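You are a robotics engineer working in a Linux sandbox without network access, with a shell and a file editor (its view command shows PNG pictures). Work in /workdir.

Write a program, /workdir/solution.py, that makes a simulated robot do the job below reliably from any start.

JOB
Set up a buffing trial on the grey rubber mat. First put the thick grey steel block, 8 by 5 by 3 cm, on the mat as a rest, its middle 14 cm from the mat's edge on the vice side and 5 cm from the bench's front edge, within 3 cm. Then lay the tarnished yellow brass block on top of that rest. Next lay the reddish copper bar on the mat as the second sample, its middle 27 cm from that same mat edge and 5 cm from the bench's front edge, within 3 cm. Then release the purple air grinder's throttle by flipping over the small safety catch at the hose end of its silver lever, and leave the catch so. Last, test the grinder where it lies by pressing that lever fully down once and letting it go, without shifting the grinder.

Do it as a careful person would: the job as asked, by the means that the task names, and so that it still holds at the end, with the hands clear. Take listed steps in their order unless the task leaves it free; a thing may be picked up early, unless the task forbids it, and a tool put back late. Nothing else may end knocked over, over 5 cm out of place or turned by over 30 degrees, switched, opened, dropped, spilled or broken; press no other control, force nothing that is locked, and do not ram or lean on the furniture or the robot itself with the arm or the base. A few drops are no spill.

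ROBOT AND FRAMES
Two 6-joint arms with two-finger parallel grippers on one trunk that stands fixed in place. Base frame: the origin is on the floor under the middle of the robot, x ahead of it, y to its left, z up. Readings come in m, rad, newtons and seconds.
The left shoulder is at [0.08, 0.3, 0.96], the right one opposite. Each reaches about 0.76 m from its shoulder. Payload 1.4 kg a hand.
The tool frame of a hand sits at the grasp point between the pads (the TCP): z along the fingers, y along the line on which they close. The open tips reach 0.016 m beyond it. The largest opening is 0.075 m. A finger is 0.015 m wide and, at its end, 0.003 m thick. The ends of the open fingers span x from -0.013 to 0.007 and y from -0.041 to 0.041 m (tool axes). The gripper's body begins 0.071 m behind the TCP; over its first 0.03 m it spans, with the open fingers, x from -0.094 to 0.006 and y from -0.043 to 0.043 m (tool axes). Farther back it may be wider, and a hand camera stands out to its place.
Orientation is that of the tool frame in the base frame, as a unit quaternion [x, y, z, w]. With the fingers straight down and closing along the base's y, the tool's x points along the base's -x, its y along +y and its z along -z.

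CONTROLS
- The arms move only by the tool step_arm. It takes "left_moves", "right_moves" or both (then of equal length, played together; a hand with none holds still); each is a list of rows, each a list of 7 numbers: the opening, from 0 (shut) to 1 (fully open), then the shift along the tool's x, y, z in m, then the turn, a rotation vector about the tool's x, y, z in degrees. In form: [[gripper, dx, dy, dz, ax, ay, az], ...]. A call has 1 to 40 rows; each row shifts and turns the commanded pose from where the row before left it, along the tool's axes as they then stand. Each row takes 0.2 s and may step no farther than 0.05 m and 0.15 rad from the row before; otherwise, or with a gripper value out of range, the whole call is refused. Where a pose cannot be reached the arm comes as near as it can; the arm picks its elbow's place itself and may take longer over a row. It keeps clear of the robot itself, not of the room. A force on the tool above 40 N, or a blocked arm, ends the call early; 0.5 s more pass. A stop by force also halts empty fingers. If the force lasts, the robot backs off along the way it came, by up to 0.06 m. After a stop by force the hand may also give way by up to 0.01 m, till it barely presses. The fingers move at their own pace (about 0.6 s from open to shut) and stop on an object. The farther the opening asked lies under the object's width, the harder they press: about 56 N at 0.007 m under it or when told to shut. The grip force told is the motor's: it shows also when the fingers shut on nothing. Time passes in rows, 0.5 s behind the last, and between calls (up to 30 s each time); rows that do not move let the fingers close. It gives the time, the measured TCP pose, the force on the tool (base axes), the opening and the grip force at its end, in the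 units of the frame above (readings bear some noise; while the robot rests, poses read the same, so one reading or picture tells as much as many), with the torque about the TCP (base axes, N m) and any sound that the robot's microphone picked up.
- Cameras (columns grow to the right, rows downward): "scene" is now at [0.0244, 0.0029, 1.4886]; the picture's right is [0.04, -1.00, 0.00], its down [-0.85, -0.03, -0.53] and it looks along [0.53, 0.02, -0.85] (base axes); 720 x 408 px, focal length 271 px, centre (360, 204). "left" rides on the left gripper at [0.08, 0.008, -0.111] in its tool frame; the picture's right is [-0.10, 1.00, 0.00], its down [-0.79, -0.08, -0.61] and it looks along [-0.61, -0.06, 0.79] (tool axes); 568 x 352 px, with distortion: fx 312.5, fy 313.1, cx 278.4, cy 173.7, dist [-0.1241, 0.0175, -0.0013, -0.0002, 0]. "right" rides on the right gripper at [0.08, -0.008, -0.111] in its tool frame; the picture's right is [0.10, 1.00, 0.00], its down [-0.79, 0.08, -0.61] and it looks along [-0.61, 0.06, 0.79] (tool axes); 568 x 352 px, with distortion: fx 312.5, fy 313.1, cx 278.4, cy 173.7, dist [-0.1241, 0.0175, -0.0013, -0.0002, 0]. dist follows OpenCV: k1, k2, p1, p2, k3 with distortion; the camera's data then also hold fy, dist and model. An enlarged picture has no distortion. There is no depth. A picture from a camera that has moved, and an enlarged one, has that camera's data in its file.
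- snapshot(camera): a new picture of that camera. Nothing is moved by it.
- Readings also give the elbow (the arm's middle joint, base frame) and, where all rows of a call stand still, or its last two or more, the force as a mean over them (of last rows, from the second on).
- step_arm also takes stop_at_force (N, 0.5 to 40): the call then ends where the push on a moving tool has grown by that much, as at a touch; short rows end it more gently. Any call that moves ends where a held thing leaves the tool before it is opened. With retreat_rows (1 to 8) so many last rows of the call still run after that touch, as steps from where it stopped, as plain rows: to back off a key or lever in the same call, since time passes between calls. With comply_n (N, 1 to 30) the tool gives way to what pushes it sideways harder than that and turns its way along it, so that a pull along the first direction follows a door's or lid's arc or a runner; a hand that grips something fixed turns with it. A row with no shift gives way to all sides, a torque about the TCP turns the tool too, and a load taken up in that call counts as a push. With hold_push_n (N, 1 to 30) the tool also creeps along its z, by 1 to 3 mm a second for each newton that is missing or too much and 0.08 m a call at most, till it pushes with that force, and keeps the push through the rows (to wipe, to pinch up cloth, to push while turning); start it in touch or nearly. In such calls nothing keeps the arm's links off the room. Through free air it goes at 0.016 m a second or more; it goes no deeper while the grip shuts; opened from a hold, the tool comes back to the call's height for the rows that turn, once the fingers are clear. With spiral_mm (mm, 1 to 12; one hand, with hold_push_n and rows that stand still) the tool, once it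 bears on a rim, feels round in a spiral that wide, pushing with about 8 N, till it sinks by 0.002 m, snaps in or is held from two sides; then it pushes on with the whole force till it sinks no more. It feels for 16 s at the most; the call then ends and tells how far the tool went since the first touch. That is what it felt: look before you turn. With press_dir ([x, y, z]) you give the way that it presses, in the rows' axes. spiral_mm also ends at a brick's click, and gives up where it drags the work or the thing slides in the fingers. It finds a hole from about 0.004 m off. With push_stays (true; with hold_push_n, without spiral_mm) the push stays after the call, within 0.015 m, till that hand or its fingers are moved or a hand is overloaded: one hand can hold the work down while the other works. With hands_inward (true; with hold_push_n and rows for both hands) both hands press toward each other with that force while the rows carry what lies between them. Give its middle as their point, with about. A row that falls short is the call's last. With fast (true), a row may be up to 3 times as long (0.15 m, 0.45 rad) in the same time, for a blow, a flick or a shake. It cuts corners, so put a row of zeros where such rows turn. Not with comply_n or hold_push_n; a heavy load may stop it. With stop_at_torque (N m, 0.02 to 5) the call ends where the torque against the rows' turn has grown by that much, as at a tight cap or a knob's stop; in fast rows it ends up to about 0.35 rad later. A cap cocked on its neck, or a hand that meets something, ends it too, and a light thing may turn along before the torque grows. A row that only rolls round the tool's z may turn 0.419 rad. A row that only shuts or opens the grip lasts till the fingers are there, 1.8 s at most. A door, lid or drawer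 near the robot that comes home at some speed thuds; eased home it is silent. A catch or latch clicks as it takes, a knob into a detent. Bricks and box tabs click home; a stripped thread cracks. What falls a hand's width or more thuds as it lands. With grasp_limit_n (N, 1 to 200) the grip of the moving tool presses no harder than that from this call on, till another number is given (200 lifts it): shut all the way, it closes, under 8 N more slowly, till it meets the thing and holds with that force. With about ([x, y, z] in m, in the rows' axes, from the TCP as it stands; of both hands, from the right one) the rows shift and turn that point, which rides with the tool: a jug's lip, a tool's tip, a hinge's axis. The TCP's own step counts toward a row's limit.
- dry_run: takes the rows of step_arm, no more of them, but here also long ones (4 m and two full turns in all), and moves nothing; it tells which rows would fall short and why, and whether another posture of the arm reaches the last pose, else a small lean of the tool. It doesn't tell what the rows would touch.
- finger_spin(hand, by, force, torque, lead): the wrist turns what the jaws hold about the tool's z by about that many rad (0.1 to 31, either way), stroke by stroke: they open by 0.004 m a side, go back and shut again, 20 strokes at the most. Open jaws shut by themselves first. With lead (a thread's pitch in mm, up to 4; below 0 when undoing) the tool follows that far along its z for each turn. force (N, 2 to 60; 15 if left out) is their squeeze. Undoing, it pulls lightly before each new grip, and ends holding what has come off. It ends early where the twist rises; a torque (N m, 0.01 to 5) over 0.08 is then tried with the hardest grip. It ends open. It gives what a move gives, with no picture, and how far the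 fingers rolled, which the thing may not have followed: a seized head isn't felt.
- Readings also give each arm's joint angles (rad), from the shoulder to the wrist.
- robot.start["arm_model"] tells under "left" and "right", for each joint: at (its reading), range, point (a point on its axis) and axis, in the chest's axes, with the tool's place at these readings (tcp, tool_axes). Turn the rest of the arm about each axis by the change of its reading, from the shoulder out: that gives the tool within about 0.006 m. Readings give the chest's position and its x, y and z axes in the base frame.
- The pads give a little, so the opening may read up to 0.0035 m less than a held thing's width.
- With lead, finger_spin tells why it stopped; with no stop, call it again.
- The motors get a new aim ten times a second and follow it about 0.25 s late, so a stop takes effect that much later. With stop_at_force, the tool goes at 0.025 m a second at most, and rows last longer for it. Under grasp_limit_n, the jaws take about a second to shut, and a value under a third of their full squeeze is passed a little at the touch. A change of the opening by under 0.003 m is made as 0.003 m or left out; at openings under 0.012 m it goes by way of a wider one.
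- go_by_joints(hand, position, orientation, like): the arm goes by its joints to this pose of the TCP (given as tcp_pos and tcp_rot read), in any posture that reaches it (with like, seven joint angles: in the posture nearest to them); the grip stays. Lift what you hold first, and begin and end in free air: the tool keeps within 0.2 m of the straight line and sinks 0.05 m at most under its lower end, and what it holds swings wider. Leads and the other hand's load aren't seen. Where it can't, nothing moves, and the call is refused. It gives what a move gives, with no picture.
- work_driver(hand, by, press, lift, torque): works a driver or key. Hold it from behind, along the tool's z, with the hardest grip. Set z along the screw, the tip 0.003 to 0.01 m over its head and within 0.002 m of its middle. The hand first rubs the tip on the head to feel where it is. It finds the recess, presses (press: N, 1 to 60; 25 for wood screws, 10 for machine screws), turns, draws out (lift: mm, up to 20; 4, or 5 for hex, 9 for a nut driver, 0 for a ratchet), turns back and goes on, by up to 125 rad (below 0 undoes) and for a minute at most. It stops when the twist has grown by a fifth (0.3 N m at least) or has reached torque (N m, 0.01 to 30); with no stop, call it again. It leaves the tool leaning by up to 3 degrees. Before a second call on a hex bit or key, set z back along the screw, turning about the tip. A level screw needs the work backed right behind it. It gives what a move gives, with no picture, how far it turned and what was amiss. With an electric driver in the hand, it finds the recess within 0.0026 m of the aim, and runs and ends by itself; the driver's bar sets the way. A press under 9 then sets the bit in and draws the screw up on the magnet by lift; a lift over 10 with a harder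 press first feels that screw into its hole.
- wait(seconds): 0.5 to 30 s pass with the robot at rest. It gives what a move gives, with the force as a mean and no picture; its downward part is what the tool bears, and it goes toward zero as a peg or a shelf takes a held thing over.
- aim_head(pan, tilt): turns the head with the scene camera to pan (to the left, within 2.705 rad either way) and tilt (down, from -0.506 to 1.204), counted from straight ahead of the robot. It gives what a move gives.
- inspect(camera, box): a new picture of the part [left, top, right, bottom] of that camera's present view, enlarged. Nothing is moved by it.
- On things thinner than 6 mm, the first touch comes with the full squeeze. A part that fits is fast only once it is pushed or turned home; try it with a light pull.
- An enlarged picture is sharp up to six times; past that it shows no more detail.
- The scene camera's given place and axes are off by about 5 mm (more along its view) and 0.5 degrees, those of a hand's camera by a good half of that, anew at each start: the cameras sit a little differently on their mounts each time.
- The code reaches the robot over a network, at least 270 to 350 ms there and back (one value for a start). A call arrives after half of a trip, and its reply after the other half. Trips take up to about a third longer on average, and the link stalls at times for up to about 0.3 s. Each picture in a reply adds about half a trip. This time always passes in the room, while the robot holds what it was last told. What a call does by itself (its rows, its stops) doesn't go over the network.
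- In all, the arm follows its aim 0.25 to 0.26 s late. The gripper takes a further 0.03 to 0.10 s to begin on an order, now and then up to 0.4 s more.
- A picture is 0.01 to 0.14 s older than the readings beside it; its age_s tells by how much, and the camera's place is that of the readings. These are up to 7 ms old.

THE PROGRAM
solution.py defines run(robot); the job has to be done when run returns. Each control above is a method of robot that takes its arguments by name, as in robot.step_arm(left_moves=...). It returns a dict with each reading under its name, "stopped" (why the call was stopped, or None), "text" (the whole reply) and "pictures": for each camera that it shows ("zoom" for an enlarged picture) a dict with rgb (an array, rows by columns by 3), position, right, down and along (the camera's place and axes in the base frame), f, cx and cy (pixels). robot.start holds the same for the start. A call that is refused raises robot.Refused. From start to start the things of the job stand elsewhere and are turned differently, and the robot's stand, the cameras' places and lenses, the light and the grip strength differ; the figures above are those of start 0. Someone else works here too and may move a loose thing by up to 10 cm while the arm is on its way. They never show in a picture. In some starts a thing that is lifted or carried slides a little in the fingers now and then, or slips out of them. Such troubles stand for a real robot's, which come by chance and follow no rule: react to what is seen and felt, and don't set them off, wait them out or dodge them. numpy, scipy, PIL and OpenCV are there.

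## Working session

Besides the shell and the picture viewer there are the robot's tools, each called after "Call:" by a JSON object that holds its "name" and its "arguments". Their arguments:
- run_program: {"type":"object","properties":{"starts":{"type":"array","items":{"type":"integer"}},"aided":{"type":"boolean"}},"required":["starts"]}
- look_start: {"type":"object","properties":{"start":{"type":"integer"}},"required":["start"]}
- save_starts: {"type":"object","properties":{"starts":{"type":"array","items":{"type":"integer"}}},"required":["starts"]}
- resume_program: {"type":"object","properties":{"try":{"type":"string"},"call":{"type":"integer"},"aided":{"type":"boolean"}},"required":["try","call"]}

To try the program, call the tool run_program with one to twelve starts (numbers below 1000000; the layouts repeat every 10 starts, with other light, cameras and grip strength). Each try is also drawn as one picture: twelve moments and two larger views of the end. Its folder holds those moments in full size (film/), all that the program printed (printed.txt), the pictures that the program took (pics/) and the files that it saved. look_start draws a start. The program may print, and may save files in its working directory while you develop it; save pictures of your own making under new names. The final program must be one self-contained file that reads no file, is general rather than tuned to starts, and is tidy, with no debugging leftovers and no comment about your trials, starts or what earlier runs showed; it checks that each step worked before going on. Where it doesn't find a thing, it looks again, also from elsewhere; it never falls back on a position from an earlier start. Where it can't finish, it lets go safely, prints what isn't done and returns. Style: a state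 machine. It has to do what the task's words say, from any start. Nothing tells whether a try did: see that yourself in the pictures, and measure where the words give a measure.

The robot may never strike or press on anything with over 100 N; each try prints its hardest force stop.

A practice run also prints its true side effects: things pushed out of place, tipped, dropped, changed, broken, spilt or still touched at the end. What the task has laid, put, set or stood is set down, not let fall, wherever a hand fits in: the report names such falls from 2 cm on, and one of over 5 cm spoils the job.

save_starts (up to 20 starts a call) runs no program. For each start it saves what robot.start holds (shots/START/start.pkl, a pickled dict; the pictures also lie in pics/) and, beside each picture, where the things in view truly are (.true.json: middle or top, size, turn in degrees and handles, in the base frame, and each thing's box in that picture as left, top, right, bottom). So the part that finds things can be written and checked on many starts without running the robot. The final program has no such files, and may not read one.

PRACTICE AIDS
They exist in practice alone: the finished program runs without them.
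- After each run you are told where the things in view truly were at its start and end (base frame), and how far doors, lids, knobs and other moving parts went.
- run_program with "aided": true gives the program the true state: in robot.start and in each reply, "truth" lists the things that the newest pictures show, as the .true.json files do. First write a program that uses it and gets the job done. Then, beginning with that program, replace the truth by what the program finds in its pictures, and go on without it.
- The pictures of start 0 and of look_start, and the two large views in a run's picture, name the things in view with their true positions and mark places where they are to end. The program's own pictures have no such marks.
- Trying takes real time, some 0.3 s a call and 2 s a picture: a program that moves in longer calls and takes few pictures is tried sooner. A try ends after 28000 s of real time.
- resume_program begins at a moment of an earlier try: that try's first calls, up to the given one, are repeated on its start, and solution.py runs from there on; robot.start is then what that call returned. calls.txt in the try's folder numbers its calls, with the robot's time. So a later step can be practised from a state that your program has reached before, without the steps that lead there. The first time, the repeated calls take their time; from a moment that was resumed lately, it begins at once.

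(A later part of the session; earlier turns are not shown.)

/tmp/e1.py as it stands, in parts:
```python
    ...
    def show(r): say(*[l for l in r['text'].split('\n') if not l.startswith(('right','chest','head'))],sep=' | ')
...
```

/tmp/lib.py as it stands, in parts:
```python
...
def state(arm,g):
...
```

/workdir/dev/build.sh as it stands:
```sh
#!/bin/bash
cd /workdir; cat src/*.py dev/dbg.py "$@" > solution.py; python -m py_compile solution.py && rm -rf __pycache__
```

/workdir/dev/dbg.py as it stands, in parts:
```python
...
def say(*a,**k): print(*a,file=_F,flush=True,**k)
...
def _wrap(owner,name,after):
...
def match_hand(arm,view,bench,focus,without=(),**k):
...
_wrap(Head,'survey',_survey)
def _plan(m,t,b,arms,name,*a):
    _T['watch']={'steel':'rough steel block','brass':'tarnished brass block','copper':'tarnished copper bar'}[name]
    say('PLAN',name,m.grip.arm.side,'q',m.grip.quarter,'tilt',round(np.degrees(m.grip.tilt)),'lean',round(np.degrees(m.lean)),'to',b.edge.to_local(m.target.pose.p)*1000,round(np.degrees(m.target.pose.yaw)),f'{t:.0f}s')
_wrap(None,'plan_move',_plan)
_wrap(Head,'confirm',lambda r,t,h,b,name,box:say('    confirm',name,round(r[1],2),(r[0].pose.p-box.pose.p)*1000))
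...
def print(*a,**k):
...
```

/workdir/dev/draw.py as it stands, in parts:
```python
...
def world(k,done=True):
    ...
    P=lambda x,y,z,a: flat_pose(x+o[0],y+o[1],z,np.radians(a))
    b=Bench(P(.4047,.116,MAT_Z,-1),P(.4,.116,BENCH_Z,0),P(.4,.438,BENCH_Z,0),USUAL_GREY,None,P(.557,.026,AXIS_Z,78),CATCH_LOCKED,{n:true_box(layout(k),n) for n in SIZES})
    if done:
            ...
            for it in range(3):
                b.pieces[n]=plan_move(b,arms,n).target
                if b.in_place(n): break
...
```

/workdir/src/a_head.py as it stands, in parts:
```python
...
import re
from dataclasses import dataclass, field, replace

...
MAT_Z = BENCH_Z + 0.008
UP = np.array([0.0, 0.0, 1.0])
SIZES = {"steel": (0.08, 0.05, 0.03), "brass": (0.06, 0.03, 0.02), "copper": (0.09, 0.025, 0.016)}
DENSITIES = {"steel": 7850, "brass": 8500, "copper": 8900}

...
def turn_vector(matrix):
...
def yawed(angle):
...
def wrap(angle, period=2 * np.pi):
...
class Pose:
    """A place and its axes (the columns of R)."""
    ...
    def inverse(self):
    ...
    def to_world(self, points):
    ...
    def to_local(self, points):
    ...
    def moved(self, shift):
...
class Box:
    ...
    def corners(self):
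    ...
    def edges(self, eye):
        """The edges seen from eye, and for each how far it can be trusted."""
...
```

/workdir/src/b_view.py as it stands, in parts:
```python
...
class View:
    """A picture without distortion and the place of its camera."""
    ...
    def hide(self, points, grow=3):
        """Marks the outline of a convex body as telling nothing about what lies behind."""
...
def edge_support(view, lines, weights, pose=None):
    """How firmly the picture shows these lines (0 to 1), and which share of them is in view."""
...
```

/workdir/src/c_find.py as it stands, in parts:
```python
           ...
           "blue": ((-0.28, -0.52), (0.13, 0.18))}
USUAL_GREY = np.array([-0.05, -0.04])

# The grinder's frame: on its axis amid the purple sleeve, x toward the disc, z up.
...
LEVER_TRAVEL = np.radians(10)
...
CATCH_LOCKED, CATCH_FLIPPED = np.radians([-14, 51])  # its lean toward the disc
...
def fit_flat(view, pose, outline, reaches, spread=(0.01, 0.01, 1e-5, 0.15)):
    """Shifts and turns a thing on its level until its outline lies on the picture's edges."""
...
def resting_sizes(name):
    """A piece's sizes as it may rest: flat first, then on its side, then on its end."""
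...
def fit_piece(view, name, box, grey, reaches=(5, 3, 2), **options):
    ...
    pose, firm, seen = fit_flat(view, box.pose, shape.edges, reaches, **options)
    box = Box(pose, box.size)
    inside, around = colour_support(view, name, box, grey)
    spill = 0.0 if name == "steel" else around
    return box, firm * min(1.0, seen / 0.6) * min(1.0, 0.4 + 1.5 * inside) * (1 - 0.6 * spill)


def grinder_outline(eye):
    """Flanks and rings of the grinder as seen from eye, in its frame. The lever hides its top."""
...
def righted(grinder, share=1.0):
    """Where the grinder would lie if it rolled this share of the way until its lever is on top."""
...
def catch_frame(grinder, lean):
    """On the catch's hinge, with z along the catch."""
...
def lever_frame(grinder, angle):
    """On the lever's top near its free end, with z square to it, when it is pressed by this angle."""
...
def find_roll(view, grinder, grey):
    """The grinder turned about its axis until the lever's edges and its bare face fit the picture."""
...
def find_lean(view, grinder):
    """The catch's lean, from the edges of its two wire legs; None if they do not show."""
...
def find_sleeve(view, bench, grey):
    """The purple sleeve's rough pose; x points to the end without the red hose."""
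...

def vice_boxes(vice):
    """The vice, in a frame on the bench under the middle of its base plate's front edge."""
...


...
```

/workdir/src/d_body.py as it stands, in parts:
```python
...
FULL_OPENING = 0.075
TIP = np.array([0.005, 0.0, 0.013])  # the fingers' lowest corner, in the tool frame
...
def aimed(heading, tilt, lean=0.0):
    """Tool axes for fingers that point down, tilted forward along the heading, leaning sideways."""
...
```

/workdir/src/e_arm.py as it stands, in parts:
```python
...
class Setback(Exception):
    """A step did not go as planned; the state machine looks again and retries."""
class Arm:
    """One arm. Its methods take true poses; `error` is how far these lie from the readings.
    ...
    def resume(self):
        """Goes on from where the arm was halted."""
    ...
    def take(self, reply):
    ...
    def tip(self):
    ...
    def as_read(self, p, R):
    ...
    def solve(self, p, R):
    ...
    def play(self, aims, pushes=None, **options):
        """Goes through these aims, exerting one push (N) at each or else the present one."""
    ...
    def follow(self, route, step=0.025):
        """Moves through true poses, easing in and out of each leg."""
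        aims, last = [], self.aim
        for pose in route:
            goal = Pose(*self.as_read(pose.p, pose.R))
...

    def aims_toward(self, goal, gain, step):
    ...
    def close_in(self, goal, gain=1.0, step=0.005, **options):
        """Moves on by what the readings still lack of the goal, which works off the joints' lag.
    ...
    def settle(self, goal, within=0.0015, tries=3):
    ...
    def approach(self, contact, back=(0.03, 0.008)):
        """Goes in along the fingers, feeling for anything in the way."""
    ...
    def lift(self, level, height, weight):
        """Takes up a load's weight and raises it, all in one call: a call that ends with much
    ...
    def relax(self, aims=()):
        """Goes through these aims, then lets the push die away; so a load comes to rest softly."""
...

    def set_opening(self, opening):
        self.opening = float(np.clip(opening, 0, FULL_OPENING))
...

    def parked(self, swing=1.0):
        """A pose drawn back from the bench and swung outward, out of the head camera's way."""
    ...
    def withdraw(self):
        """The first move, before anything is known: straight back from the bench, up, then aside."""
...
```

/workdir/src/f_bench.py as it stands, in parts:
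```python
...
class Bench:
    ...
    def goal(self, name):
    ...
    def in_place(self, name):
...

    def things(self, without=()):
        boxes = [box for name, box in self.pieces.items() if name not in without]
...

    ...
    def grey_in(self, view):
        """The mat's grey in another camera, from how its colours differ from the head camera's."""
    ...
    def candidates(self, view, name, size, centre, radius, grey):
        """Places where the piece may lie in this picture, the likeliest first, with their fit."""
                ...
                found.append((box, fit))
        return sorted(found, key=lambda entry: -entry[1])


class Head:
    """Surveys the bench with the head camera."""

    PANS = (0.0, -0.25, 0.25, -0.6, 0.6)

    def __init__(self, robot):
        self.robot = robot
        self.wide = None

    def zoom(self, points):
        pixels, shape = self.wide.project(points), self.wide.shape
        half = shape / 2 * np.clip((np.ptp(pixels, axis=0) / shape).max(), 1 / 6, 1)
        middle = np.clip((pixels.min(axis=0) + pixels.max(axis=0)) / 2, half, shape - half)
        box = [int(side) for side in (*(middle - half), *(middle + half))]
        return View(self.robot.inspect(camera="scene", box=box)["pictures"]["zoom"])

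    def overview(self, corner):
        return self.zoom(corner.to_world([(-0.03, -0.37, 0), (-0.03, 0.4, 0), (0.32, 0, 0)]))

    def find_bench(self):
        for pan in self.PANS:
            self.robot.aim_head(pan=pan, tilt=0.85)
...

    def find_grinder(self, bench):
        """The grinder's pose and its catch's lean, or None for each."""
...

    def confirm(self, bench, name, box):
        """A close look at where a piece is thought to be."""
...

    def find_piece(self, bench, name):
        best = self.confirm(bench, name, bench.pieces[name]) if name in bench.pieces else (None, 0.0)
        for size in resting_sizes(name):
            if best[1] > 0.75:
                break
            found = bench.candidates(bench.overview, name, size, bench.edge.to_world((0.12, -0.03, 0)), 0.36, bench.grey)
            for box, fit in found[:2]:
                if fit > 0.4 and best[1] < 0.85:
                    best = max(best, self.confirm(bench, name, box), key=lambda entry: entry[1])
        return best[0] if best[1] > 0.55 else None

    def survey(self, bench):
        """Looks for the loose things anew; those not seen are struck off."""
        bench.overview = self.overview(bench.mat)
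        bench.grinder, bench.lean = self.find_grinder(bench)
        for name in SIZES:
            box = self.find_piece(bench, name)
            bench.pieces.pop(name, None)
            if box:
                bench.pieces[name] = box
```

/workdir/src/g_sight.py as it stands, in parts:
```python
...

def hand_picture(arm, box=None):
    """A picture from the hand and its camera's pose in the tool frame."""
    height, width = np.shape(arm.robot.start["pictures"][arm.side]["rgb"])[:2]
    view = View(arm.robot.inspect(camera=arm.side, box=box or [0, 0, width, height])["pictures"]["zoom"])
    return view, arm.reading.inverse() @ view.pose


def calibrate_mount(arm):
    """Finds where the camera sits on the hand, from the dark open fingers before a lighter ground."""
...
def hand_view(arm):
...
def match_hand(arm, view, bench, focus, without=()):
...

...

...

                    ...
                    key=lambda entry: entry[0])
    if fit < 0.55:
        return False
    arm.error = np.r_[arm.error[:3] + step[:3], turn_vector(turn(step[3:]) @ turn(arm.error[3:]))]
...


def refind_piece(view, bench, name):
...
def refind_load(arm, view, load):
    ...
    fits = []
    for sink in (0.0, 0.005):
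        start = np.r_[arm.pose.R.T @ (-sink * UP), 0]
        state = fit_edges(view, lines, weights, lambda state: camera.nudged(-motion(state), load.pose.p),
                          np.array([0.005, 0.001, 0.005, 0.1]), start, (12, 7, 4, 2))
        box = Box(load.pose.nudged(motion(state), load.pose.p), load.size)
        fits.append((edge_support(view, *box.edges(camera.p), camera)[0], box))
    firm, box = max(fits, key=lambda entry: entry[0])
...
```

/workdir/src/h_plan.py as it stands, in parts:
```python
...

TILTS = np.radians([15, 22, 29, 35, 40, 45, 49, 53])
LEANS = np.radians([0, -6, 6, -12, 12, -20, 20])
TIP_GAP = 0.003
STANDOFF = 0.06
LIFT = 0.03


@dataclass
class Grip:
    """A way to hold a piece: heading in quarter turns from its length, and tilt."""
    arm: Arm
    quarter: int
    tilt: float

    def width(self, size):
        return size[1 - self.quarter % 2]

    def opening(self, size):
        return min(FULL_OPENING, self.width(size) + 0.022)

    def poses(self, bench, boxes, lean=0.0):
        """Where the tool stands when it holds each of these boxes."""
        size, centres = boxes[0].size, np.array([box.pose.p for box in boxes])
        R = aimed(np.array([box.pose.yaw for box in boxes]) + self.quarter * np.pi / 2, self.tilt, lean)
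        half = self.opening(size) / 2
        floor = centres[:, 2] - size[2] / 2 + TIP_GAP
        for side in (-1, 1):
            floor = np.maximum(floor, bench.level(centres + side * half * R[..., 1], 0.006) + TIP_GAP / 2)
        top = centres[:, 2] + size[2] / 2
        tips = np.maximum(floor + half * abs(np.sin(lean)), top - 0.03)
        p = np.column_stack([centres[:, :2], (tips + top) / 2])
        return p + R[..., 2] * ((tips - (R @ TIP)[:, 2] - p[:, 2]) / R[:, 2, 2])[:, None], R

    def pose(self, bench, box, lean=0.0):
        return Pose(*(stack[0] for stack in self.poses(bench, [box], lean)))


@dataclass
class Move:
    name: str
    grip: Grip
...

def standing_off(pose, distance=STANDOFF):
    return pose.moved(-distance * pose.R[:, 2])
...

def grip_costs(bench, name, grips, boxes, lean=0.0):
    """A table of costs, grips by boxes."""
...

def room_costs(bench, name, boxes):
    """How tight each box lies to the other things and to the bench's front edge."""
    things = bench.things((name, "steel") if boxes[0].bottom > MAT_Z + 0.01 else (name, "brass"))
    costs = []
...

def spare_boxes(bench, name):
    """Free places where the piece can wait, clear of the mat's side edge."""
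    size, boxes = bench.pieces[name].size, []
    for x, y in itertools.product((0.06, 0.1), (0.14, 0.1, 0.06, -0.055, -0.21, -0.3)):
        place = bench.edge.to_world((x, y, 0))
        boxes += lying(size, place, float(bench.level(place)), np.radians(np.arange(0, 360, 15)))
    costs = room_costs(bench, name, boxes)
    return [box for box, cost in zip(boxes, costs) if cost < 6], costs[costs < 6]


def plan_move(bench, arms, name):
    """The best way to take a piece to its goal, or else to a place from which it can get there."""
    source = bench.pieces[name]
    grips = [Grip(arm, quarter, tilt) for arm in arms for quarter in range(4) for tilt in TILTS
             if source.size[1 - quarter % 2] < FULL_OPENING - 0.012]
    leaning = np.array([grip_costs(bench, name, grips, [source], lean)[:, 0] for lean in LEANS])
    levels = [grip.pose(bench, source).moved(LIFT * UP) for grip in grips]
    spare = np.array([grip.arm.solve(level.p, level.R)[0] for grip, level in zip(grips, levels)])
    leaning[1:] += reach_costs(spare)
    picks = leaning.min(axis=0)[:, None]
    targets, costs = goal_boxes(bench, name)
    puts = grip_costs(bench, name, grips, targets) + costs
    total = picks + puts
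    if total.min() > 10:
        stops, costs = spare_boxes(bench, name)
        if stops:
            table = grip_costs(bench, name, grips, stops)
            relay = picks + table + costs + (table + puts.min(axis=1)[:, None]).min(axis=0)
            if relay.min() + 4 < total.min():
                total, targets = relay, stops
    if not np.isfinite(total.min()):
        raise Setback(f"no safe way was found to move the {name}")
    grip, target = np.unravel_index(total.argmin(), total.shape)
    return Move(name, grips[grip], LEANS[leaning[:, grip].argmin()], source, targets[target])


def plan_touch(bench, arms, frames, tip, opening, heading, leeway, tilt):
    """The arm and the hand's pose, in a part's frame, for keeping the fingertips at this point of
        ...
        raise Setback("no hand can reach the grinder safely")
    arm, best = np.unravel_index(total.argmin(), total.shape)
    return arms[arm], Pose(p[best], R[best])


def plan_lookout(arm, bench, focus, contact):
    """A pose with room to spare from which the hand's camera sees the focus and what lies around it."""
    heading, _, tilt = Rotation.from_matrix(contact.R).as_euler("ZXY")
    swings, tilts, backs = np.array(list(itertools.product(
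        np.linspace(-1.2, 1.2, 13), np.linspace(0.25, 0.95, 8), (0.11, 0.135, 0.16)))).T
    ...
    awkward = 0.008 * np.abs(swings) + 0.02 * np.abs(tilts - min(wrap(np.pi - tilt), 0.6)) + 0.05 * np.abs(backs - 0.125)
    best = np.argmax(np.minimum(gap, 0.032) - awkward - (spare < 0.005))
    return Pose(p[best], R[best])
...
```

View /tmp/a.png

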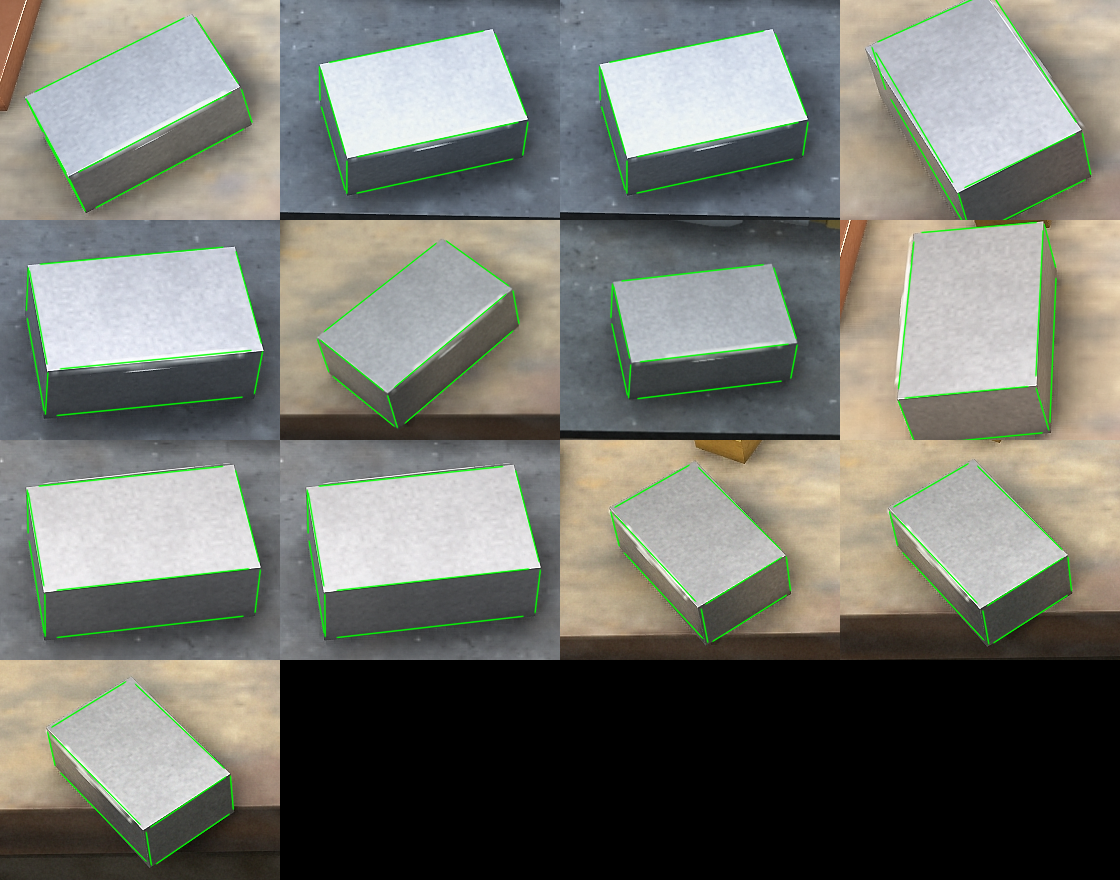

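```bash
cd /workdir; cp -r src /tmp/src_bak1; python - <<'EOF'
def sub(path, *pairs):
    s=open(path).read()
    for a,b in pairs:
        assert s.count(a)==1,(path,a,s.count(a))
        s=s.replace(a,b)
    open(path,'w').write(s)

sub('src/a_head.py',
('from dataclasses import dataclass, field, replace','from dataclasses import dataclass, field'),
('''DENSITIES = {"steel": 7850, "brass": 8500, "copper": 8900}''','''WEIGHTS = {"steel": 9.24, "brass": 3.0, "copper": 3.14}  # N'''))

sub('src/c_find.py',
('''    box = Box(pose, box.size)
    inside, around''','''    box = Box(pose, box.size)
    lines, _ = box.edges(view.pose.p)
    on_top = lines[..., 2].min(axis=1) > box.pose.p[2]
    firm = max(firm, edge_support(view, lines, np.where(on_top, 1.0, 0.3))[0])
    inside, around'''),
('''def vice_boxes(vice):''','''def fit_grinder(view, rough, grey):
    """The grinder's pose near a rough one, and its catch's lean; None for what does not show."""
    fits = [fit_flat(view, Pose(rough.p, yawed(rough.yaw + swing)), grinder_outline, (12, 8, 4, 2))
            for swing in np.linspace(-0.24, 0.24, 9)]
    pose, firm, seen = max(fits, key=lambda fit: fit[1])
    if firm < 0.7 or seen < 0.5:
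        return None, None
    pose = find_roll(view, pose, grey)
    return pose, find_lean(view, pose)


def vice_boxes(vice):'''),
('''USUAL_GREY = np.array([-0.05, -0.04])
''',''))

sub('src/e_arm.py',
('''        aims, last = [], self.aim
        for pose in route:''','''        drift = self.aim.inverse() @ self.reading
        if not self.push.any() and max(np.linalg.norm(drift.p) / 0.015, np.linalg.norm(turn_vector(drift.R)) / 0.05) > 1:
            self.resume()
        aims, last = [], self.aim
        for pose in route:'''),
('''        """Moves through true poses, easing in and out of each leg."""''','''        """Moves through true poses in free air, easing in and out of each leg. A hand that rests
        far from its aim shows that a stop has left the command elsewhere than reckoned."""'''),
('''    def set_opening(self, opening):''','''    def lower(self):
        """Goes down until the load is borne by something."""
        for _ in range(12):
            height = self.pose.p[2]
            self.play([self.aim.moved(-z * UP) for z in (0.004, 0.008, 0.012, 0.016)])
            if height - self.pose.p[2] < 0.004:
                return

    def rest(self):
        """Waits until the hand has stopped swinging."""
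        for _ in range(4):
            before = self.reading.p
            self.take(self.robot.wait(seconds=0.5))
            if np.linalg.norm(self.reading.p - before) < 0.001:
                return

    def set_opening(self, opening):'''))

s=open('src/f_bench.py').read()
a=s.index('    def find_grinder(self, bench):'); b=s.index('    def confirm(self')
s=s[:a]+s[b:]
a=s.index('    def find_piece(self, bench, name):')
s=s[:a]+'''    def find_piece(self, bench, name):
        """A poorer fit will do at the place where the piece was last seen or laid."""
        best = known = self.confirm(bench, name, bench.pieces[name]) if name in bench.pieces else (None, 0.0)
        for size in resting_sizes(name):
            if best[1] > 0.75:
                break
            found = bench.candidates(bench.overview, name, size, bench.edge.to_world((0.12, -0.03, 0)), 0.36, bench.grey)
            for box, fit in found[:3]:
                if fit > 0.4 and best[1] < 0.8:
                    best = max(best, self.confirm(bench, name, box), key=lambda entry: entry[1])
        return best[0] if best[1] > 0.68 else known[0] if known[1] > 0.45 else None

    def survey(self, bench):
        """Looks for the loose things anew; those not seen are struck off."""
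        bench.overview = self.overview(bench.mat)
        bench.grinder, rough = None, find_sleeve(bench.overview, bench.edge, bench.grey)
        if rough:
            bench.note_grinder(self.zoom(rough.to_world([(-0.2, 0, 0), (0.1, 0, 0)])), rough, bench.grey)
        for name in sorted(SIZES, key=lambda name: not bench.stacked(name)):
            box = self.find_piece(bench, name)
            bench.pieces.pop(name, None)
            if box:
                bench.pieces[name] = box
'''
open('src/f_bench.py','w').write(s)
sub('src/f_bench.py',
('''    def things(self, without=()):''','''    def stacked(self, name):
        return name in self.pieces and self.pieces[name].bottom > MAT_Z + 0.01

    def missing(self):
        return [name for name in SIZES if name not in self.pieces] + ["grinder"] * (not self.grinder or self.lean is None)

    def things(self, without=()):'''),
('''        return sorted(found, key=lambda entry: -entry[1])

''','''        return sorted(found, key=lambda entry: -entry[1])

    def note_grinder(self, view, rough, grey):
        self.grinder, lean = fit_grinder(view, rough, grey)
        self.lean = self.lean if lean is None else lean

    def note_missing(self, view, centre):
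        """Takes what is missing from a hand's picture, if it shows there."""
        grey = self.grey_in(view)
        for name in self.missing():
            if name == "grinder":
                rough = find_sleeve(view, self.edge, grey)
                if rough:
                    self.note_grinder(view, rough, grey)
                continue
            found = [entry for size in resting_sizes(name) for entry in self.candidates(view, name, size, centre, 0.16, grey)]
            box, fit = max(found, key=lambda entry: entry[1], default=(None, 0.0))
            if fit > 0.72:
                self.pieces[name] = box

'''),
('''    def find_bench(self):
        for pan in self.PANS:''','''    def find_bench(self, skip=0):
        for pan in np.roll(self.PANS, -skip).tolist():'''))

sub('src/g_sight.py',
('''    height, width = np.shape(arm.robot.start["pictures"][arm.side]["rgb"])[:2]
    view = View(arm.robot.inspect(camera=arm.side, box=box or [0, 0, width, height])["pictures"]["zoom"])''',
'''    arm.rest()
    height, width = np.shape(arm.robot.start["pictures"][arm.side]["rgb"])[:2]
    view = View(arm.robot.inspect(camera=arm.side, box=[0, 0, width, height])["pictures"]["zoom"])'''),
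('def hand_picture(arm, box=None):','def hand_picture(arm):'),
('    if fit < 0.55:\n','    if fit < (0.55 if arm.matched else 0.62):\n'),
('''    for sink in (0.0, 0.005):
        start = np.r_[arm.pose.R.T @ (-sink * UP), 0]
''','''    for sink, swing in itertools.product((0.0, 0.005, 0.01), (0.0, -0.2, 0.2)):
        start = np.r_[arm.pose.R.T @ (-sink * UP), swing]
'''),
('''        fits.append((edge_support(view, *box.edges(camera.p), camera)[0], box))''',
'''        fits.append((edge_support(view, *box.edges(camera.p), camera)[0] - 0.2 * abs(state[3]), box))'''))

s=open('src/h_plan.py').read()
a=s.index('TILTS ='); b=s.index('def standing_off')
s=s[:a]+'''TILTS = np.radians([15, 22, 29, 35, 40, 45, 49, 53])
# Ways to meet a piece that is not square to the hand: (skew about the upright, sideways lean).
SLANTS = np.radians([(0, 0), (10, 0), (-10, 0), (20, 0), (-20, 0), (0, 6), (0, -6), (0, 12), (0, -12),
                     (12, 7), (12, -7), (-12, 7), (-12, -7), (22, 11), (22, -11), (-22, 11), (-22, -11)])
TIP_GAP = 0.003
STANDOFF = 0.06
LIFT = 0.03
MOST_SAG = 0.104  # an arm that hangs farther below its command counts as blocked
CHANCE = np.random.default_rng(0)


@dataclass
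class Grip:
    """A way to hold a piece: heading in quarter turns from its length, and tilt. If the hand comes
    skewed or leaning, the closing pads turn the piece square to them."""
    arm: Arm
    quarter: int
    tilt: float
    skew: float = 0.0
    lean: float = 0.0

    def square(self):
        return Grip(self.arm, self.quarter, self.tilt)

    def width(self, size):
        return size[1 - self.quarter % 2]

    def span(self, size):
        """The opening at which the fingers just pass the piece."""
        return self.width(size) / np.cos(self.skew) + 0.036 * np.tan(abs(self.skew)) + 0.6 * size[2] * abs(self.lean)

    def opening(self, size):
        return min(FULL_OPENING, self.span(size) + 0.021)

    def poses(self, bench, boxes):
        """Where the tool stands when it holds each of these boxes."""
        size, centres = boxes[0].size, np.array([box.pose.p for box in boxes])
        R = aimed(np.array([box.pose.yaw for box in boxes]) + self.quarter * np.pi / 2 + self.skew, self.tilt, self.lean)
        half = self.opening(size) / 2
        floor = centres[:, 2] - size[2] / 2 + TIP_GAP
        for side in (-1, 1):
            floor = np.maximum(floor, bench.level(centres + side * half * R[..., 1], 0.006) + TIP_GAP / 2)
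        top = centres[:, 2] + size[2] / 2
        tips = np.maximum(floor + half * abs(np.sin(self.lean)), top - 0.03)
        p = np.column_stack([centres[:, :2], (tips + top) / 2])
        return p + R[..., 2] * ((tips - (R @ TIP)[:, 2] - p[:, 2]) / R[:, 2, 2])[:, None], R

    def pose(self, bench, box):
        return Pose(*(stack[0] for stack in self.poses(bench, [box])))

    def squared(self, box):
        return Box(Pose(box.pose.p, yawed(box.pose.yaw + self.skew)), box.size)

    def load(self, bench, box):
        """The piece in the tool frame once the pads have closed on it."""
        place = self.pose(bench, box).to_local(box.pose.p) * (1, 0, 1)
        return Box(Pose(place, aimed(self.quarter * np.pi / 2, self.tilt).T), box.size)


@dataclass
class Move:
    name: str
    grip: Grip
    source: Box
    target: Box


def varied(costs, amount):
    """The costs with some chance mixed in, so that a retry takes another way."""
    return costs + amount * CHANCE.random(np.shape(costs))


'''+s[b:]
a=s.index('def grip_costs'); b=s.index('def room_costs')
s=s[:a]+'''def grip_costs(bench, name, grip, boxes):
    """How awkward it is to hold the piece in this grip at each of the boxes; inf if unsafe."""
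    size = boxes[0].size
    slack = (grip.opening(size) - grip.span(size)) / 2
    if slack < 0.0055:
        return np.full(len(boxes), np.inf)
    p, R = grip.poses(bench, boxes)
    sag = grip.arm.linkage.sag(*grip.arm.as_read(p + LIFT * UP, R), WEIGHTS[name])
    without = (name, "steel") if boxes[0].bottom > MAT_Z + 0.01 else (name,)
    return (contact_costs(grip.arm, bench, p, R, grip.opening(size), without)
            + np.where(sag < MOST_SAG, (np.maximum(sag - 0.08, 0) / 0.01) ** 2, np.inf)
            + (max(0.01 - slack, 0) / 0.0025) ** 2 + ((grip.tilt - 0.55) / 0.5) ** 2
            + (grip.skew / 0.19) ** 2 + (grip.lean / 0.1) ** 2)


def best_pick(bench, name, grip):
    """The cost and the slant at which this grip takes up the piece best."""
    source, best = bench.pieces[name], (np.inf, grip)
    for skew, lean in SLANTS:
        slanted = Grip(grip.arm, grip.quarter, grip.tilt, skew, lean)
        cost = grip_costs(bench, name, slanted, [source])[0]
        if lean and cost < best[0]:
            level = grip.pose(bench, slanted.squared(source))
            cost += reach_costs(grip.arm.solve(level.p + LIFT * UP, level.R)[0])
        if cost < best[0]:
            best = cost, slanted
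        if best[0] < 1:
            break
    return best


'''+s[b:]
a=s.index('def spare_boxes'); b=s.index('def plan_touch')
s=s[:a]+'''def spare_boxes(bench, name):
    """Free places where the piece can wait, clear of the mat's side edge."""
    size, boxes = bench.pieces[name].size, []
    for x, y in itertools.product((0.05, 0.085), (0.14, 0.09, 0.045, -0.035, -0.06, -0.21, -0.3)):
        place = bench.edge.to_world((x, y, 0))
        boxes += lying(size, place, float(bench.level(place)), np.radians(np.arange(0, 360, 15)))
    boxes = [box for box in boxes if not np.ptp(bench.level(box.corners()))]
    costs = room_costs(bench, name, boxes)
    return [box for box, cost in zip(boxes, costs) if cost < 8], costs[costs < 8]


def plan_move(bench, arms, takers, name, retries, aside=False):
    """The best way for one of the takers to bring a piece to its goal; or else to a spare place,
    from which one of the arms can bring it there."""
    source = bench.pieces[name]
    grips = [Grip(arm, quarter, tilt) for arm in arms for quarter in range(4) for tilt in TILTS]
    picks, slanted = zip(*(best_pick(bench, name, grip) if grip.arm in takers else (np.inf, grip) for grip in grips))
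    picks = varied(np.array(picks), 2 * retries)[:, None]
    targets, costs = goal_boxes(bench, name)
    puts = np.array([grip_costs(bench, name, grip, targets) for grip in grips]) + costs
    total = picks + puts + (np.inf if aside else 0)
    if total.min() > 10:
        stops, costs = spare_boxes(bench, name)
        if stops:
            table = np.array([grip_costs(bench, name, grip, stops) for grip in grips])
            onward = 0 if aside else (table + puts.min(axis=1)[:, None]).min(axis=0)
            relay = picks + table + costs + onward
            if relay.min() + 4 < total.min():
                total, targets = relay, stops
    if not np.isfinite(total.min()):
        raise Setback(f"no safe way was found to move the {name}")
    grip, target = np.unravel_index(total.argmin(), total.shape)
    return Move(name, slanted[grip], source, targets[target])


'''+s[b:]
open('src/h_plan.py','w').write(s)
sub('src/h_plan.py',
('''else (name, "brass"))''','''else (name,))'''),
('def plan_touch(bench, arms, frames, tip, opening, heading, leeway, tilt):','def plan_touch(bench, arms, frames, tip, opening, heading, leeway, tilt, retries):'),
('''    arm, best = np.unravel_index(total.argmin(), total.shape)
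    return arms''','''    arm, best = np.unravel_index(varied(total, retries).argmin(), total.shape)
    return arms'''),
('def plan_lookout(arm, bench, focus, contact):','def plan_lookout(arm, bench, focus, axes, retries):'),
('Rotation.from_matrix(contact.R).as_euler("ZXY")\n    swings, tilts, backs','Rotation.from_matrix(axes).as_euler("ZXY")\n    swings, tilts, backs'),
('''    best = np.argmax(np.minimum(gap, 0.032) - awkward - (spare < 0.005))''','''    best = np.argmax(np.minimum(gap, 0.032) - varied(awkward, 0.01 * retries) - 2 * np.maximum(0.025 - spare, 0))'''))
EOF
sed -i 's/USUAL_GREY/np.array([-0.05,-0.04])/' dev/draw.py; sed -i 's/plan_move(b,arms,n)/plan_move(b,arms,arms,n,0)/' dev/draw.py
cat > /tmp/t1.py <<'EOF'
for k in range(10):
  b,arms=world(k,False)
  out=[]
  for name in SIZES:
    for it in range(3):
        t=time.time(); m=plan_move(b,arms,arms,name,0); g=m.grip
        c=(best_pick(b,name,g.square())[0],grip_costs(b,name,g.square(),[m.target])[0])
        b.pieces[name]=m.target
        out.append(f"{name[0]}:{g.arm.side[0]}q{g.quarter} t{np.degrees(g.tilt):.0f} s{np.degrees(g.skew):.0f} l{np.degrees(g.lean):.0f} c{c[0]:.0f}+{c[1]:.0f} y{np.degrees(wrap(m.target.pose.yaw,np.pi)):.0f}"+('' if b.in_place(name) else ' RELAY%s'%np.round(b.edge.to_local(m.target.pose.p)[:2],3))+f" {time.time()-t:.0f}s")
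        if b.in_place(name): break
  print(k,*out,sep=' | ')
EOF
dev/py.sh /tmp/t1.py
```

```text
0 | s:lq0 t22 s10 l0 c1+2 y-75 1s | b:lq2 t40 s12 l7 c6+0 y-75 2s | c:lq0 t45 s0 l0 c3+1 y-68 2s
1 | s:lq0 t45 s0 l0 c0+2 y-83 1s | b:lq0 t53 s-22 l-11 c12+1 y-83 6s | c:lq0 t29 s0 l0 c3+0 y30 RELAY[0.085 0.045] 3s | c:rq0 t49 s0 l0 c0+0 y68 1s
2 | s:lq2 t40 s0 l0 c0+0 y-75 1s | b:lq2 t45 s0 l-6 c5+0 y-75 2s | c:lq0 t49 s0 l0 c0+1 y-60 1s
3 | s:lq0 t45 s0 l0 c0+2 y-83 1s | b:lq0 t53 s-22 l-11 c16+1 y-83 6s | c:lq0 t35 s0 l0 c8+0 y30 RELAY[0.085 0.045] 3s | c:rq0 t49 s0 l0 c0+0 y68 1s
4 | s:lq0 t22 s-10 l0 c4+2 y-75 1s | b:lq0 t35 s0 l0 c0+0 y-75 1s | c:lq0 t45 s0 l6 c6+1 y-68 1s
5 | s:lq2 t45 s0 l0 c0+2 y0 RELAY[ 0.05  -0.035] 2s | s:rq2 t40 s0 l0 c1+0 y75 1s | b:lq0 t45 s0 l0 c0+0 y0 RELAY[ 0.05  -0.035] 4s | b:rq0 t40 s0 l0 c0+0 y68 1s | c:lq0 t45 s0 l12 c13+0 y15 RELAY[0.085 0.045] 2s | c:rq0 t53 s0 l0 c1+1 y60 1s
6 | s:lq0 t22 s10 l0 c5+3 y0 RELAY[ 0.05  -0.035] 2s | s:rq0 t40 s0 l0 c0+0 y83 1s | b:lq0 t49 s0 l0 c0+0 y-75 1s | c:lq0 t35 s0 l0 c4+0 y30 RELAY[0.085 0.045] 3s | c:rq0 t49 s0 l0 c0+0 y68 1s
7 | s:lq0 t35 s0 l0 c0+0 y90 1s | b:lq2 t29 s10 l0 c5+0 y-75 2s | c:lq0 t45 s0 l0 c8+0 y-68 1s
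8 | s:lq2 t40 s-10 l0 c4+0 y-75 1s | b:lq1 t40 s0 l6 c3+1 y90 2s | c:lq0 t49 s0 l0 c1+1 y-60 1s
9 | s:lq0 t45 s-12 l-7 c4+2 y-83 1s | b:lq0 t45 s0 l-6 c3+0 y-68 2s | c:lq0 t29 s0 l0 c5+0 y30 RELAY[0.085 0.045] 3s | c:rq0 t49 s0 l0 c0+0 y68 1s
```

```bash
cd /workdir; cat > src/j_job.py <<'EOF'


# ---------------------------------------------------------------- the job

class Job:
    """The state machine: each state is a method that returns the next state, or None at the end."""

    SETBACKS = 16
    SEARCHES = 8
    SPOTS = ((0.11, 0.11), (0.11, -0.08), (0.11, -0.25))  # where a hand looks for what is missing

    def __init__(self, robot):
        self.head = Head(robot)
        self.arms = [Arm(robot, side) for side in ("left", "right")]
        self.arm = None  # the arm that is out over the bench
        self.lookout = None
        self.bench = None
        self.move = None
        self.load = None  # the held piece, in the tool frame
        self.grasp = None  # the hand's pose in the frame of the catch or the lever
        self.tested = False
        self.setbacks = self.searches = 0
        self.step, self.retries = None, 0

    def run(self):
        state = self.begin
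        while state:
            try:
                state = state()
            except Setback as setback:
                print(f"{state.__name__}: {setback}")
                self.setbacks += 1
                self.retries += 1
                state = self.recover if self.setbacks <= self.SETBACKS + 4 else None
        undone = self.undone()
        print("Not done: " + ", ".join(undone) if undone else "All done.")

    def undone(self):
        """The steps that are still open, in their order."""
        bench = self.bench
        steps = {name: bench and bench.in_place(name) for name in SIZES}
        steps["catch"] = bench and bench.lean is not None and bench.lean > CATCH_FLIPPED - 0.17
        steps["lever"] = self.tested
        return [name for name, done in steps.items() if not done]

    # -- states: looking and choosing

    def begin(self):
        for arm in self.arms:
            arm.withdraw()
            arm.set_opening(FULL_OPENING)
            calibrate_mount(arm)
        return self.survey

    def survey(self):
        self.bench = self.bench or self.head.find_bench()
        self.head.survey(self.bench)
        return self.choose

    def choose(self):
        undone, missing = self.undone(), self.bench.missing()
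        if not undone or self.setbacks >= self.SETBACKS:
            return None
        if not missing:
            self.searches = 0
        elif self.searches < self.SEARCHES:
            self.searches += 1
            return self.scout if self.searches % 4 else self.turn_head
        if self.step != undone[0]:
            self.step, self.retries = undone[0], 0
        if (self.step if self.step in SIZES else "grinder") in missing:
            print("Not found: " + ", ".join(missing))
            return None
        if self.step not in SIZES:
            return self.pinch if self.step == "catch" else self.touch
        in_the_way = self.step == "steel" and self.bench.stacked("brass")
        self.move = plan_move(self.bench, self.arms, self.arms, "brass" if in_the_way else self.step, self.retries, in_the_way)
        self.arm = self.move.grip.arm
        return self.reach

    def scout(self):
        """Looks for what is missing with a hand's camera."""
        spot = self.bench.edge.to_world((*self.SPOTS[self.searches % 4 - 1], 0.05))
        self.arm = min(self.arms, key=lambda arm: np.linalg.norm(spot - arm.linkage.base))
        self.look_out(spot, aimed(np.arctan2(*(spot - self.arm.linkage.base)[1::-1]), 0.3))
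        self.bench.note_missing(self.sight(spot), spot)
        self.park()
        return self.choose

    def turn_head(self):
        former = self.bench
        self.bench = self.head.find_bench(self.searches // 4)
        self.bench.pieces, self.bench.lean = former.pieces, former.lean
        return self.survey

    # -- states: moving a piece

    def reach(self):
        arm, name = self.arm, self.move.name
        self.look_out(self.move.source.pose.p, self.pick_pose().R)
        self.sight_piece(name)
        move = self.move = plan_move(self.bench, self.arms, [arm], name, self.retries, name != self.step)
        arm.set_opening(move.grip.opening(move.source.size))
        self.travel(standing_off(self.pick_pose()))
        self.sight_piece(name)
        return self.grip

    def grip(self):
        move, arm, found = self.move, self.arm, self.bench.pieces[self.move.name]
        arm.approach(self.pick_pose())
        self.load = move.grip.load(self.bench, found)
        move.source, move.grip = move.grip.squared(found), move.grip.square()
        arm.set_opening(0.0)
        self.check_hold()
        level = move.source.pose @ self.load.pose.inverse()
        arm.lift(level, LIFT, WEIGHTS[move.name])
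        arm.settle(level.moved(LIFT * UP), 0.006)
        self.check_hold()
        return self.carry

    def carry(self):
        move, arm = self.move, self.arm
        self.travel(standing_off(self.put_pose().moved(LIFT * UP), 0.04))
        self.check_hold()
        view = hand_view(arm)
        self.load = refind_load(arm, view, self.load)
        view.hide(arm.pose.to_world(self.load.corners()), 6)
        if match_hand(arm, view, self.bench, move.target.pose.p, (move.name,)) and move.target.bottom > MAT_Z + 0.01:
            shift = self.refind(view, "steel", (move.name,))
            move.target = Box(move.target.pose.moved(shift * (1, 1, 0)), move.target.size)
        return self.lay

    def lay(self):
        arm, contact = self.arm, self.put_pose()
        arm.close_in(contact.moved(LIFT * UP), step=0.006)
        arm.settle(contact.moved(0.022 * UP), 0.003)
        self.check_hold()
        arm.relax(arm.aims_toward(contact.moved(-0.002 * UP), 1.0, 0.004))
        if arm.pose.p[2] < contact.p[2] - 0.008:
            arm.lower()
        self.bench.pieces[self.move.name] = self.move.target
        return self.let_go

    def let_go(self):
        opening, self.load = self.move.grip.opening(self.load.size), None
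        self.arm.set_opening(opening)
        return self.clear

    # -- states: the grinder

    def pinch(self):
        grinder, lean = self.bench.grinder, max(self.bench.lean, CATCH_LOCKED + 0.07)
        frames = [catch_frame(grinder, angle) for angle in np.linspace(lean, CATCH_FLIPPED, 3)]
        opening = np.interp(lean, (0.1, 0.6), (0.02, 0.01))
        self.arm, self.grasp = plan_touch(self.bench, self.arms, frames, CATCH_HOLD, opening,
                                          -np.pi / 2, 0.14, 0.75, self.retries)
        contact = frames[0] @ self.grasp
        self.come_over(contact, opening, 0.02 * frames[0].R[:, 2])
        self.arm.close_in(contact)
        self.steer_to(contact)
        self.arm.set_opening(0.0)
        if not 0.0005 < self.arm.width < 0.006:
            self.arm.set_opening(opening)
            raise Setback("the catch is not between the fingertips")
        self.bench.lean = lean
        return self.flip

    def flip(self):
        grinder, lean = self.bench.grinder, self.bench.lean
        try:
            lean = twist_catch(self.arm, grinder, catch_frame(grinder, lean) @ self.grasp, lean)
            self.bench.lean = CATCH_FLIPPED if self.arm.clicked else None
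        finally:
            leave_catch(self.arm, grinder, lean)
        return self.clear

    def touch(self):
        """A flat hand that points away from its shoulder is stiffest against the grinder's rolling."""
        grinder = self.bench.grinder
        frames = [lever_frame(grinder, 0), lever_frame(righted(grinder), LEVER_TRAVEL)]
        self.arm, self.grasp = plan_touch(self.bench, self.arms, frames, np.zeros(3), 0.004,
                                          -1.75, 0.22, 1.17, self.retries)
        contact = frames[0] @ self.grasp
        self.come_over(contact, 0.004, 0.01 * UP)
        self.steer_to(contact.moved(0.006 * UP))
        self.arm.close_in(contact, step=0.003)
        return self.press

    def press(self):
        throttle = Throttle(self.arm, self.bench.grinder, self.grasp)
        try:
            throttle.touch()
            throttle.press()
            throttle.release()
        finally:
            self.tested = throttle.clicked
            self.arm.relax()
            self.arm.close_in(self.arm.pose.moved(0.025 * UP))
        return self.clear

    # -- states: getting clear

    def clear(self):
        self.park()
        return self.survey

    def recover(self):
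        """What is still held is taken back to where it lay, or failing that lowered where it is."""
        if not self.arm:
            return self.survey if self.setbacks <= self.SETBACKS else None
        if self.load and self.holds():
            if self.arm.push.any() and self.move.target is not self.move.source:
                self.move.target = self.move.source
                return self.carry
            self.arm.relax()
            self.arm.lower()
            return self.let_go
        self.arm.relax()
        return self.let_go if self.load else self.clear

    # -- shared by the states

    def pick_pose(self):
        return self.move.grip.pose(self.bench, self.bench.pieces[self.move.name])

    def put_pose(self):
        move = self.move
        pose = move.grip.pose(self.bench, move.target)
        held = Box(pose @ self.load.pose, self.load.size)
        shift = move.target.pose.p - held.pose.p
        shift[2] = move.target.bottom - held.corners()[:, 2].min()
        return pose.moved(shift)

    def travel(self, goal):
        without = (self.move.name,) if self.load else ()
        self.arm.follow(plan_route(self.arm, self.bench, goal, self.load, without), 0.018 if self.load else 0.03)

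    def park(self):
        arm = self.arm
        if arm.tip[2] < MAT_Z + 0.1:
            arm.follow([standing_off(arm.pose, 0.05).moved(0.012 * UP)], 0.012)
        try:
            self.travel(arm.parked())
        except Setback:
            self.travel(self.lookout)
            self.travel(arm.parked())
        if not arm.matched:
            arm.error = np.zeros(6)
        arm.matched, self.arm = False, None

    def look_out(self, focus, axes):
        self.lookout = plan_lookout(self.arm, self.bench, focus, axes, self.retries)
        self.arm.set_opening(FULL_OPENING)
        self.travel(self.lookout)

    def sight(self, focus):
        view = hand_view(self.arm)
        if not match_hand(self.arm, view, self.bench, focus):
            self.arm.matched = False
            raise Setback("the hand's picture does not match the bench")
        return view

    def refind(self, view, name, without=()):
        """Takes a piece's place from the hand's picture; gives how far that is from the known one."""
        known, found = self.bench.pieces[name], refind_piece(view, self.bench, name)
        if not found or np.linalg.norm(found.pose.p - known.pose.p) > 0.012:
            self.bench.pieces[name] = found or known
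            raise Setback(f"the {name} is no longer where it was")
        self.bench.pieces[name] = found
        return found.pose.p - known.pose.p

    def sight_piece(self, name):
        self.refind(self.sight(self.bench.pieces[name].pose.p), name)

    def sight_grinder(self, focus):
        grinder, view = self.bench.grinder, self.sight(focus)
        lines, weights = grinder_outline(grinder.to_local(view.pose.p))
        if edge_support(view, grinder.to_world(lines), weights)[0] < 0.6:
            raise Setback("the grinder is no longer where it was")

    def come_over(self, contact, opening, rise):
        """Brings the fingertips to hover over a part of the grinder."""
        grinder, arm, hover = self.bench.grinder, self.arm, contact.moved(rise)
        self.look_out(grinder.to_world((-0.03, 0.04, 0)), contact.R)
        self.sight_grinder(grinder.p)
        arm.set_opening(opening)
        self.travel(standing_off(hover, 0.015).moved(0.01 * UP))
        arm.close_in(hover)
        self.sight_grinder(contact.p)
        arm.settle(hover)

    def steer_to(self, goal):
        """Corrects the hand by sight until it is seen to be at the goal."""
        for _ in range(5):
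            self.sight_grinder(goal.p)
            if np.linalg.norm(self.arm.pose.p - goal.p) < 0.002:
                return
            self.arm.close_in(goal, 0.8)

    def holds(self):
        return abs(self.arm.width + 0.001 - self.move.grip.width(self.load.size)) < 0.006

    def check_hold(self):
        if not self.holds():
            raise Setback(f"the {self.move.name} is not in the hand")


def run(robot):
    Job(robot).run()
EOF
sed -i 's/def refind(self, view, name, without=()):/def refind(self, view, name):/; s/self.refind(view, "steel", (move.name,))/self.refind(view, "steel")/' src/j_job.py
python - <<'EOF'
s=open('/workdir/dev/dbg.py').read()
a=s.index('def _plan('); b=s.index("_wrap(None,'plan_move'")
s=s[:a]+'''def _plan(m,t,b,arms,takers,name,*a):
    _T['watch']={'steel':'rough steel block','brass':'tarnished brass block','copper':'tarnished copper bar'}[name]
    g=m.grip; say('PLAN',name,g.arm.side,'q',g.quarter,'t%.0f s%.0f l%.0f'%tuple(np.degrees([g.tilt,g.skew,g.lean])),'to',b.edge.to_local(m.target.pose.p)*1000,round(np.degrees(m.target.pose.yaw)),f'{t:.0f}s')
'''+s[b:]
open('/workdir/dev/dbg.py','w').write(s)
EOF
cat > dev/sum.sh <<'EOF'
#!/bin/bash
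# usage: sum.sh RUN_PREFIX  -> compact log
for d in /workdir/runs/$1*; do echo "== $(basename $d)"; grep -v "^ t\|^MOUNT\|^   \|^MATCH.*True firm 0.[89]\|^REFIND.*float\|^SURVEY" $d/log.txt | sed 's/np.float64//; s/array//; s/  */ /g; s/\[ /[/g' | cut -c1-${2:-150} | uniq; grep "^SURVEY" $d/log.txt | tail -1 | sed 's/ edge.*grinder/ g/; s/array//; s/  */ /g; s/\[ /[/g'; grep "^ t" $d/log.txt | tail -1 | cut -c1-7; done
EOF
dev/build.sh dev/trace.py
```

```text
(no output)
```

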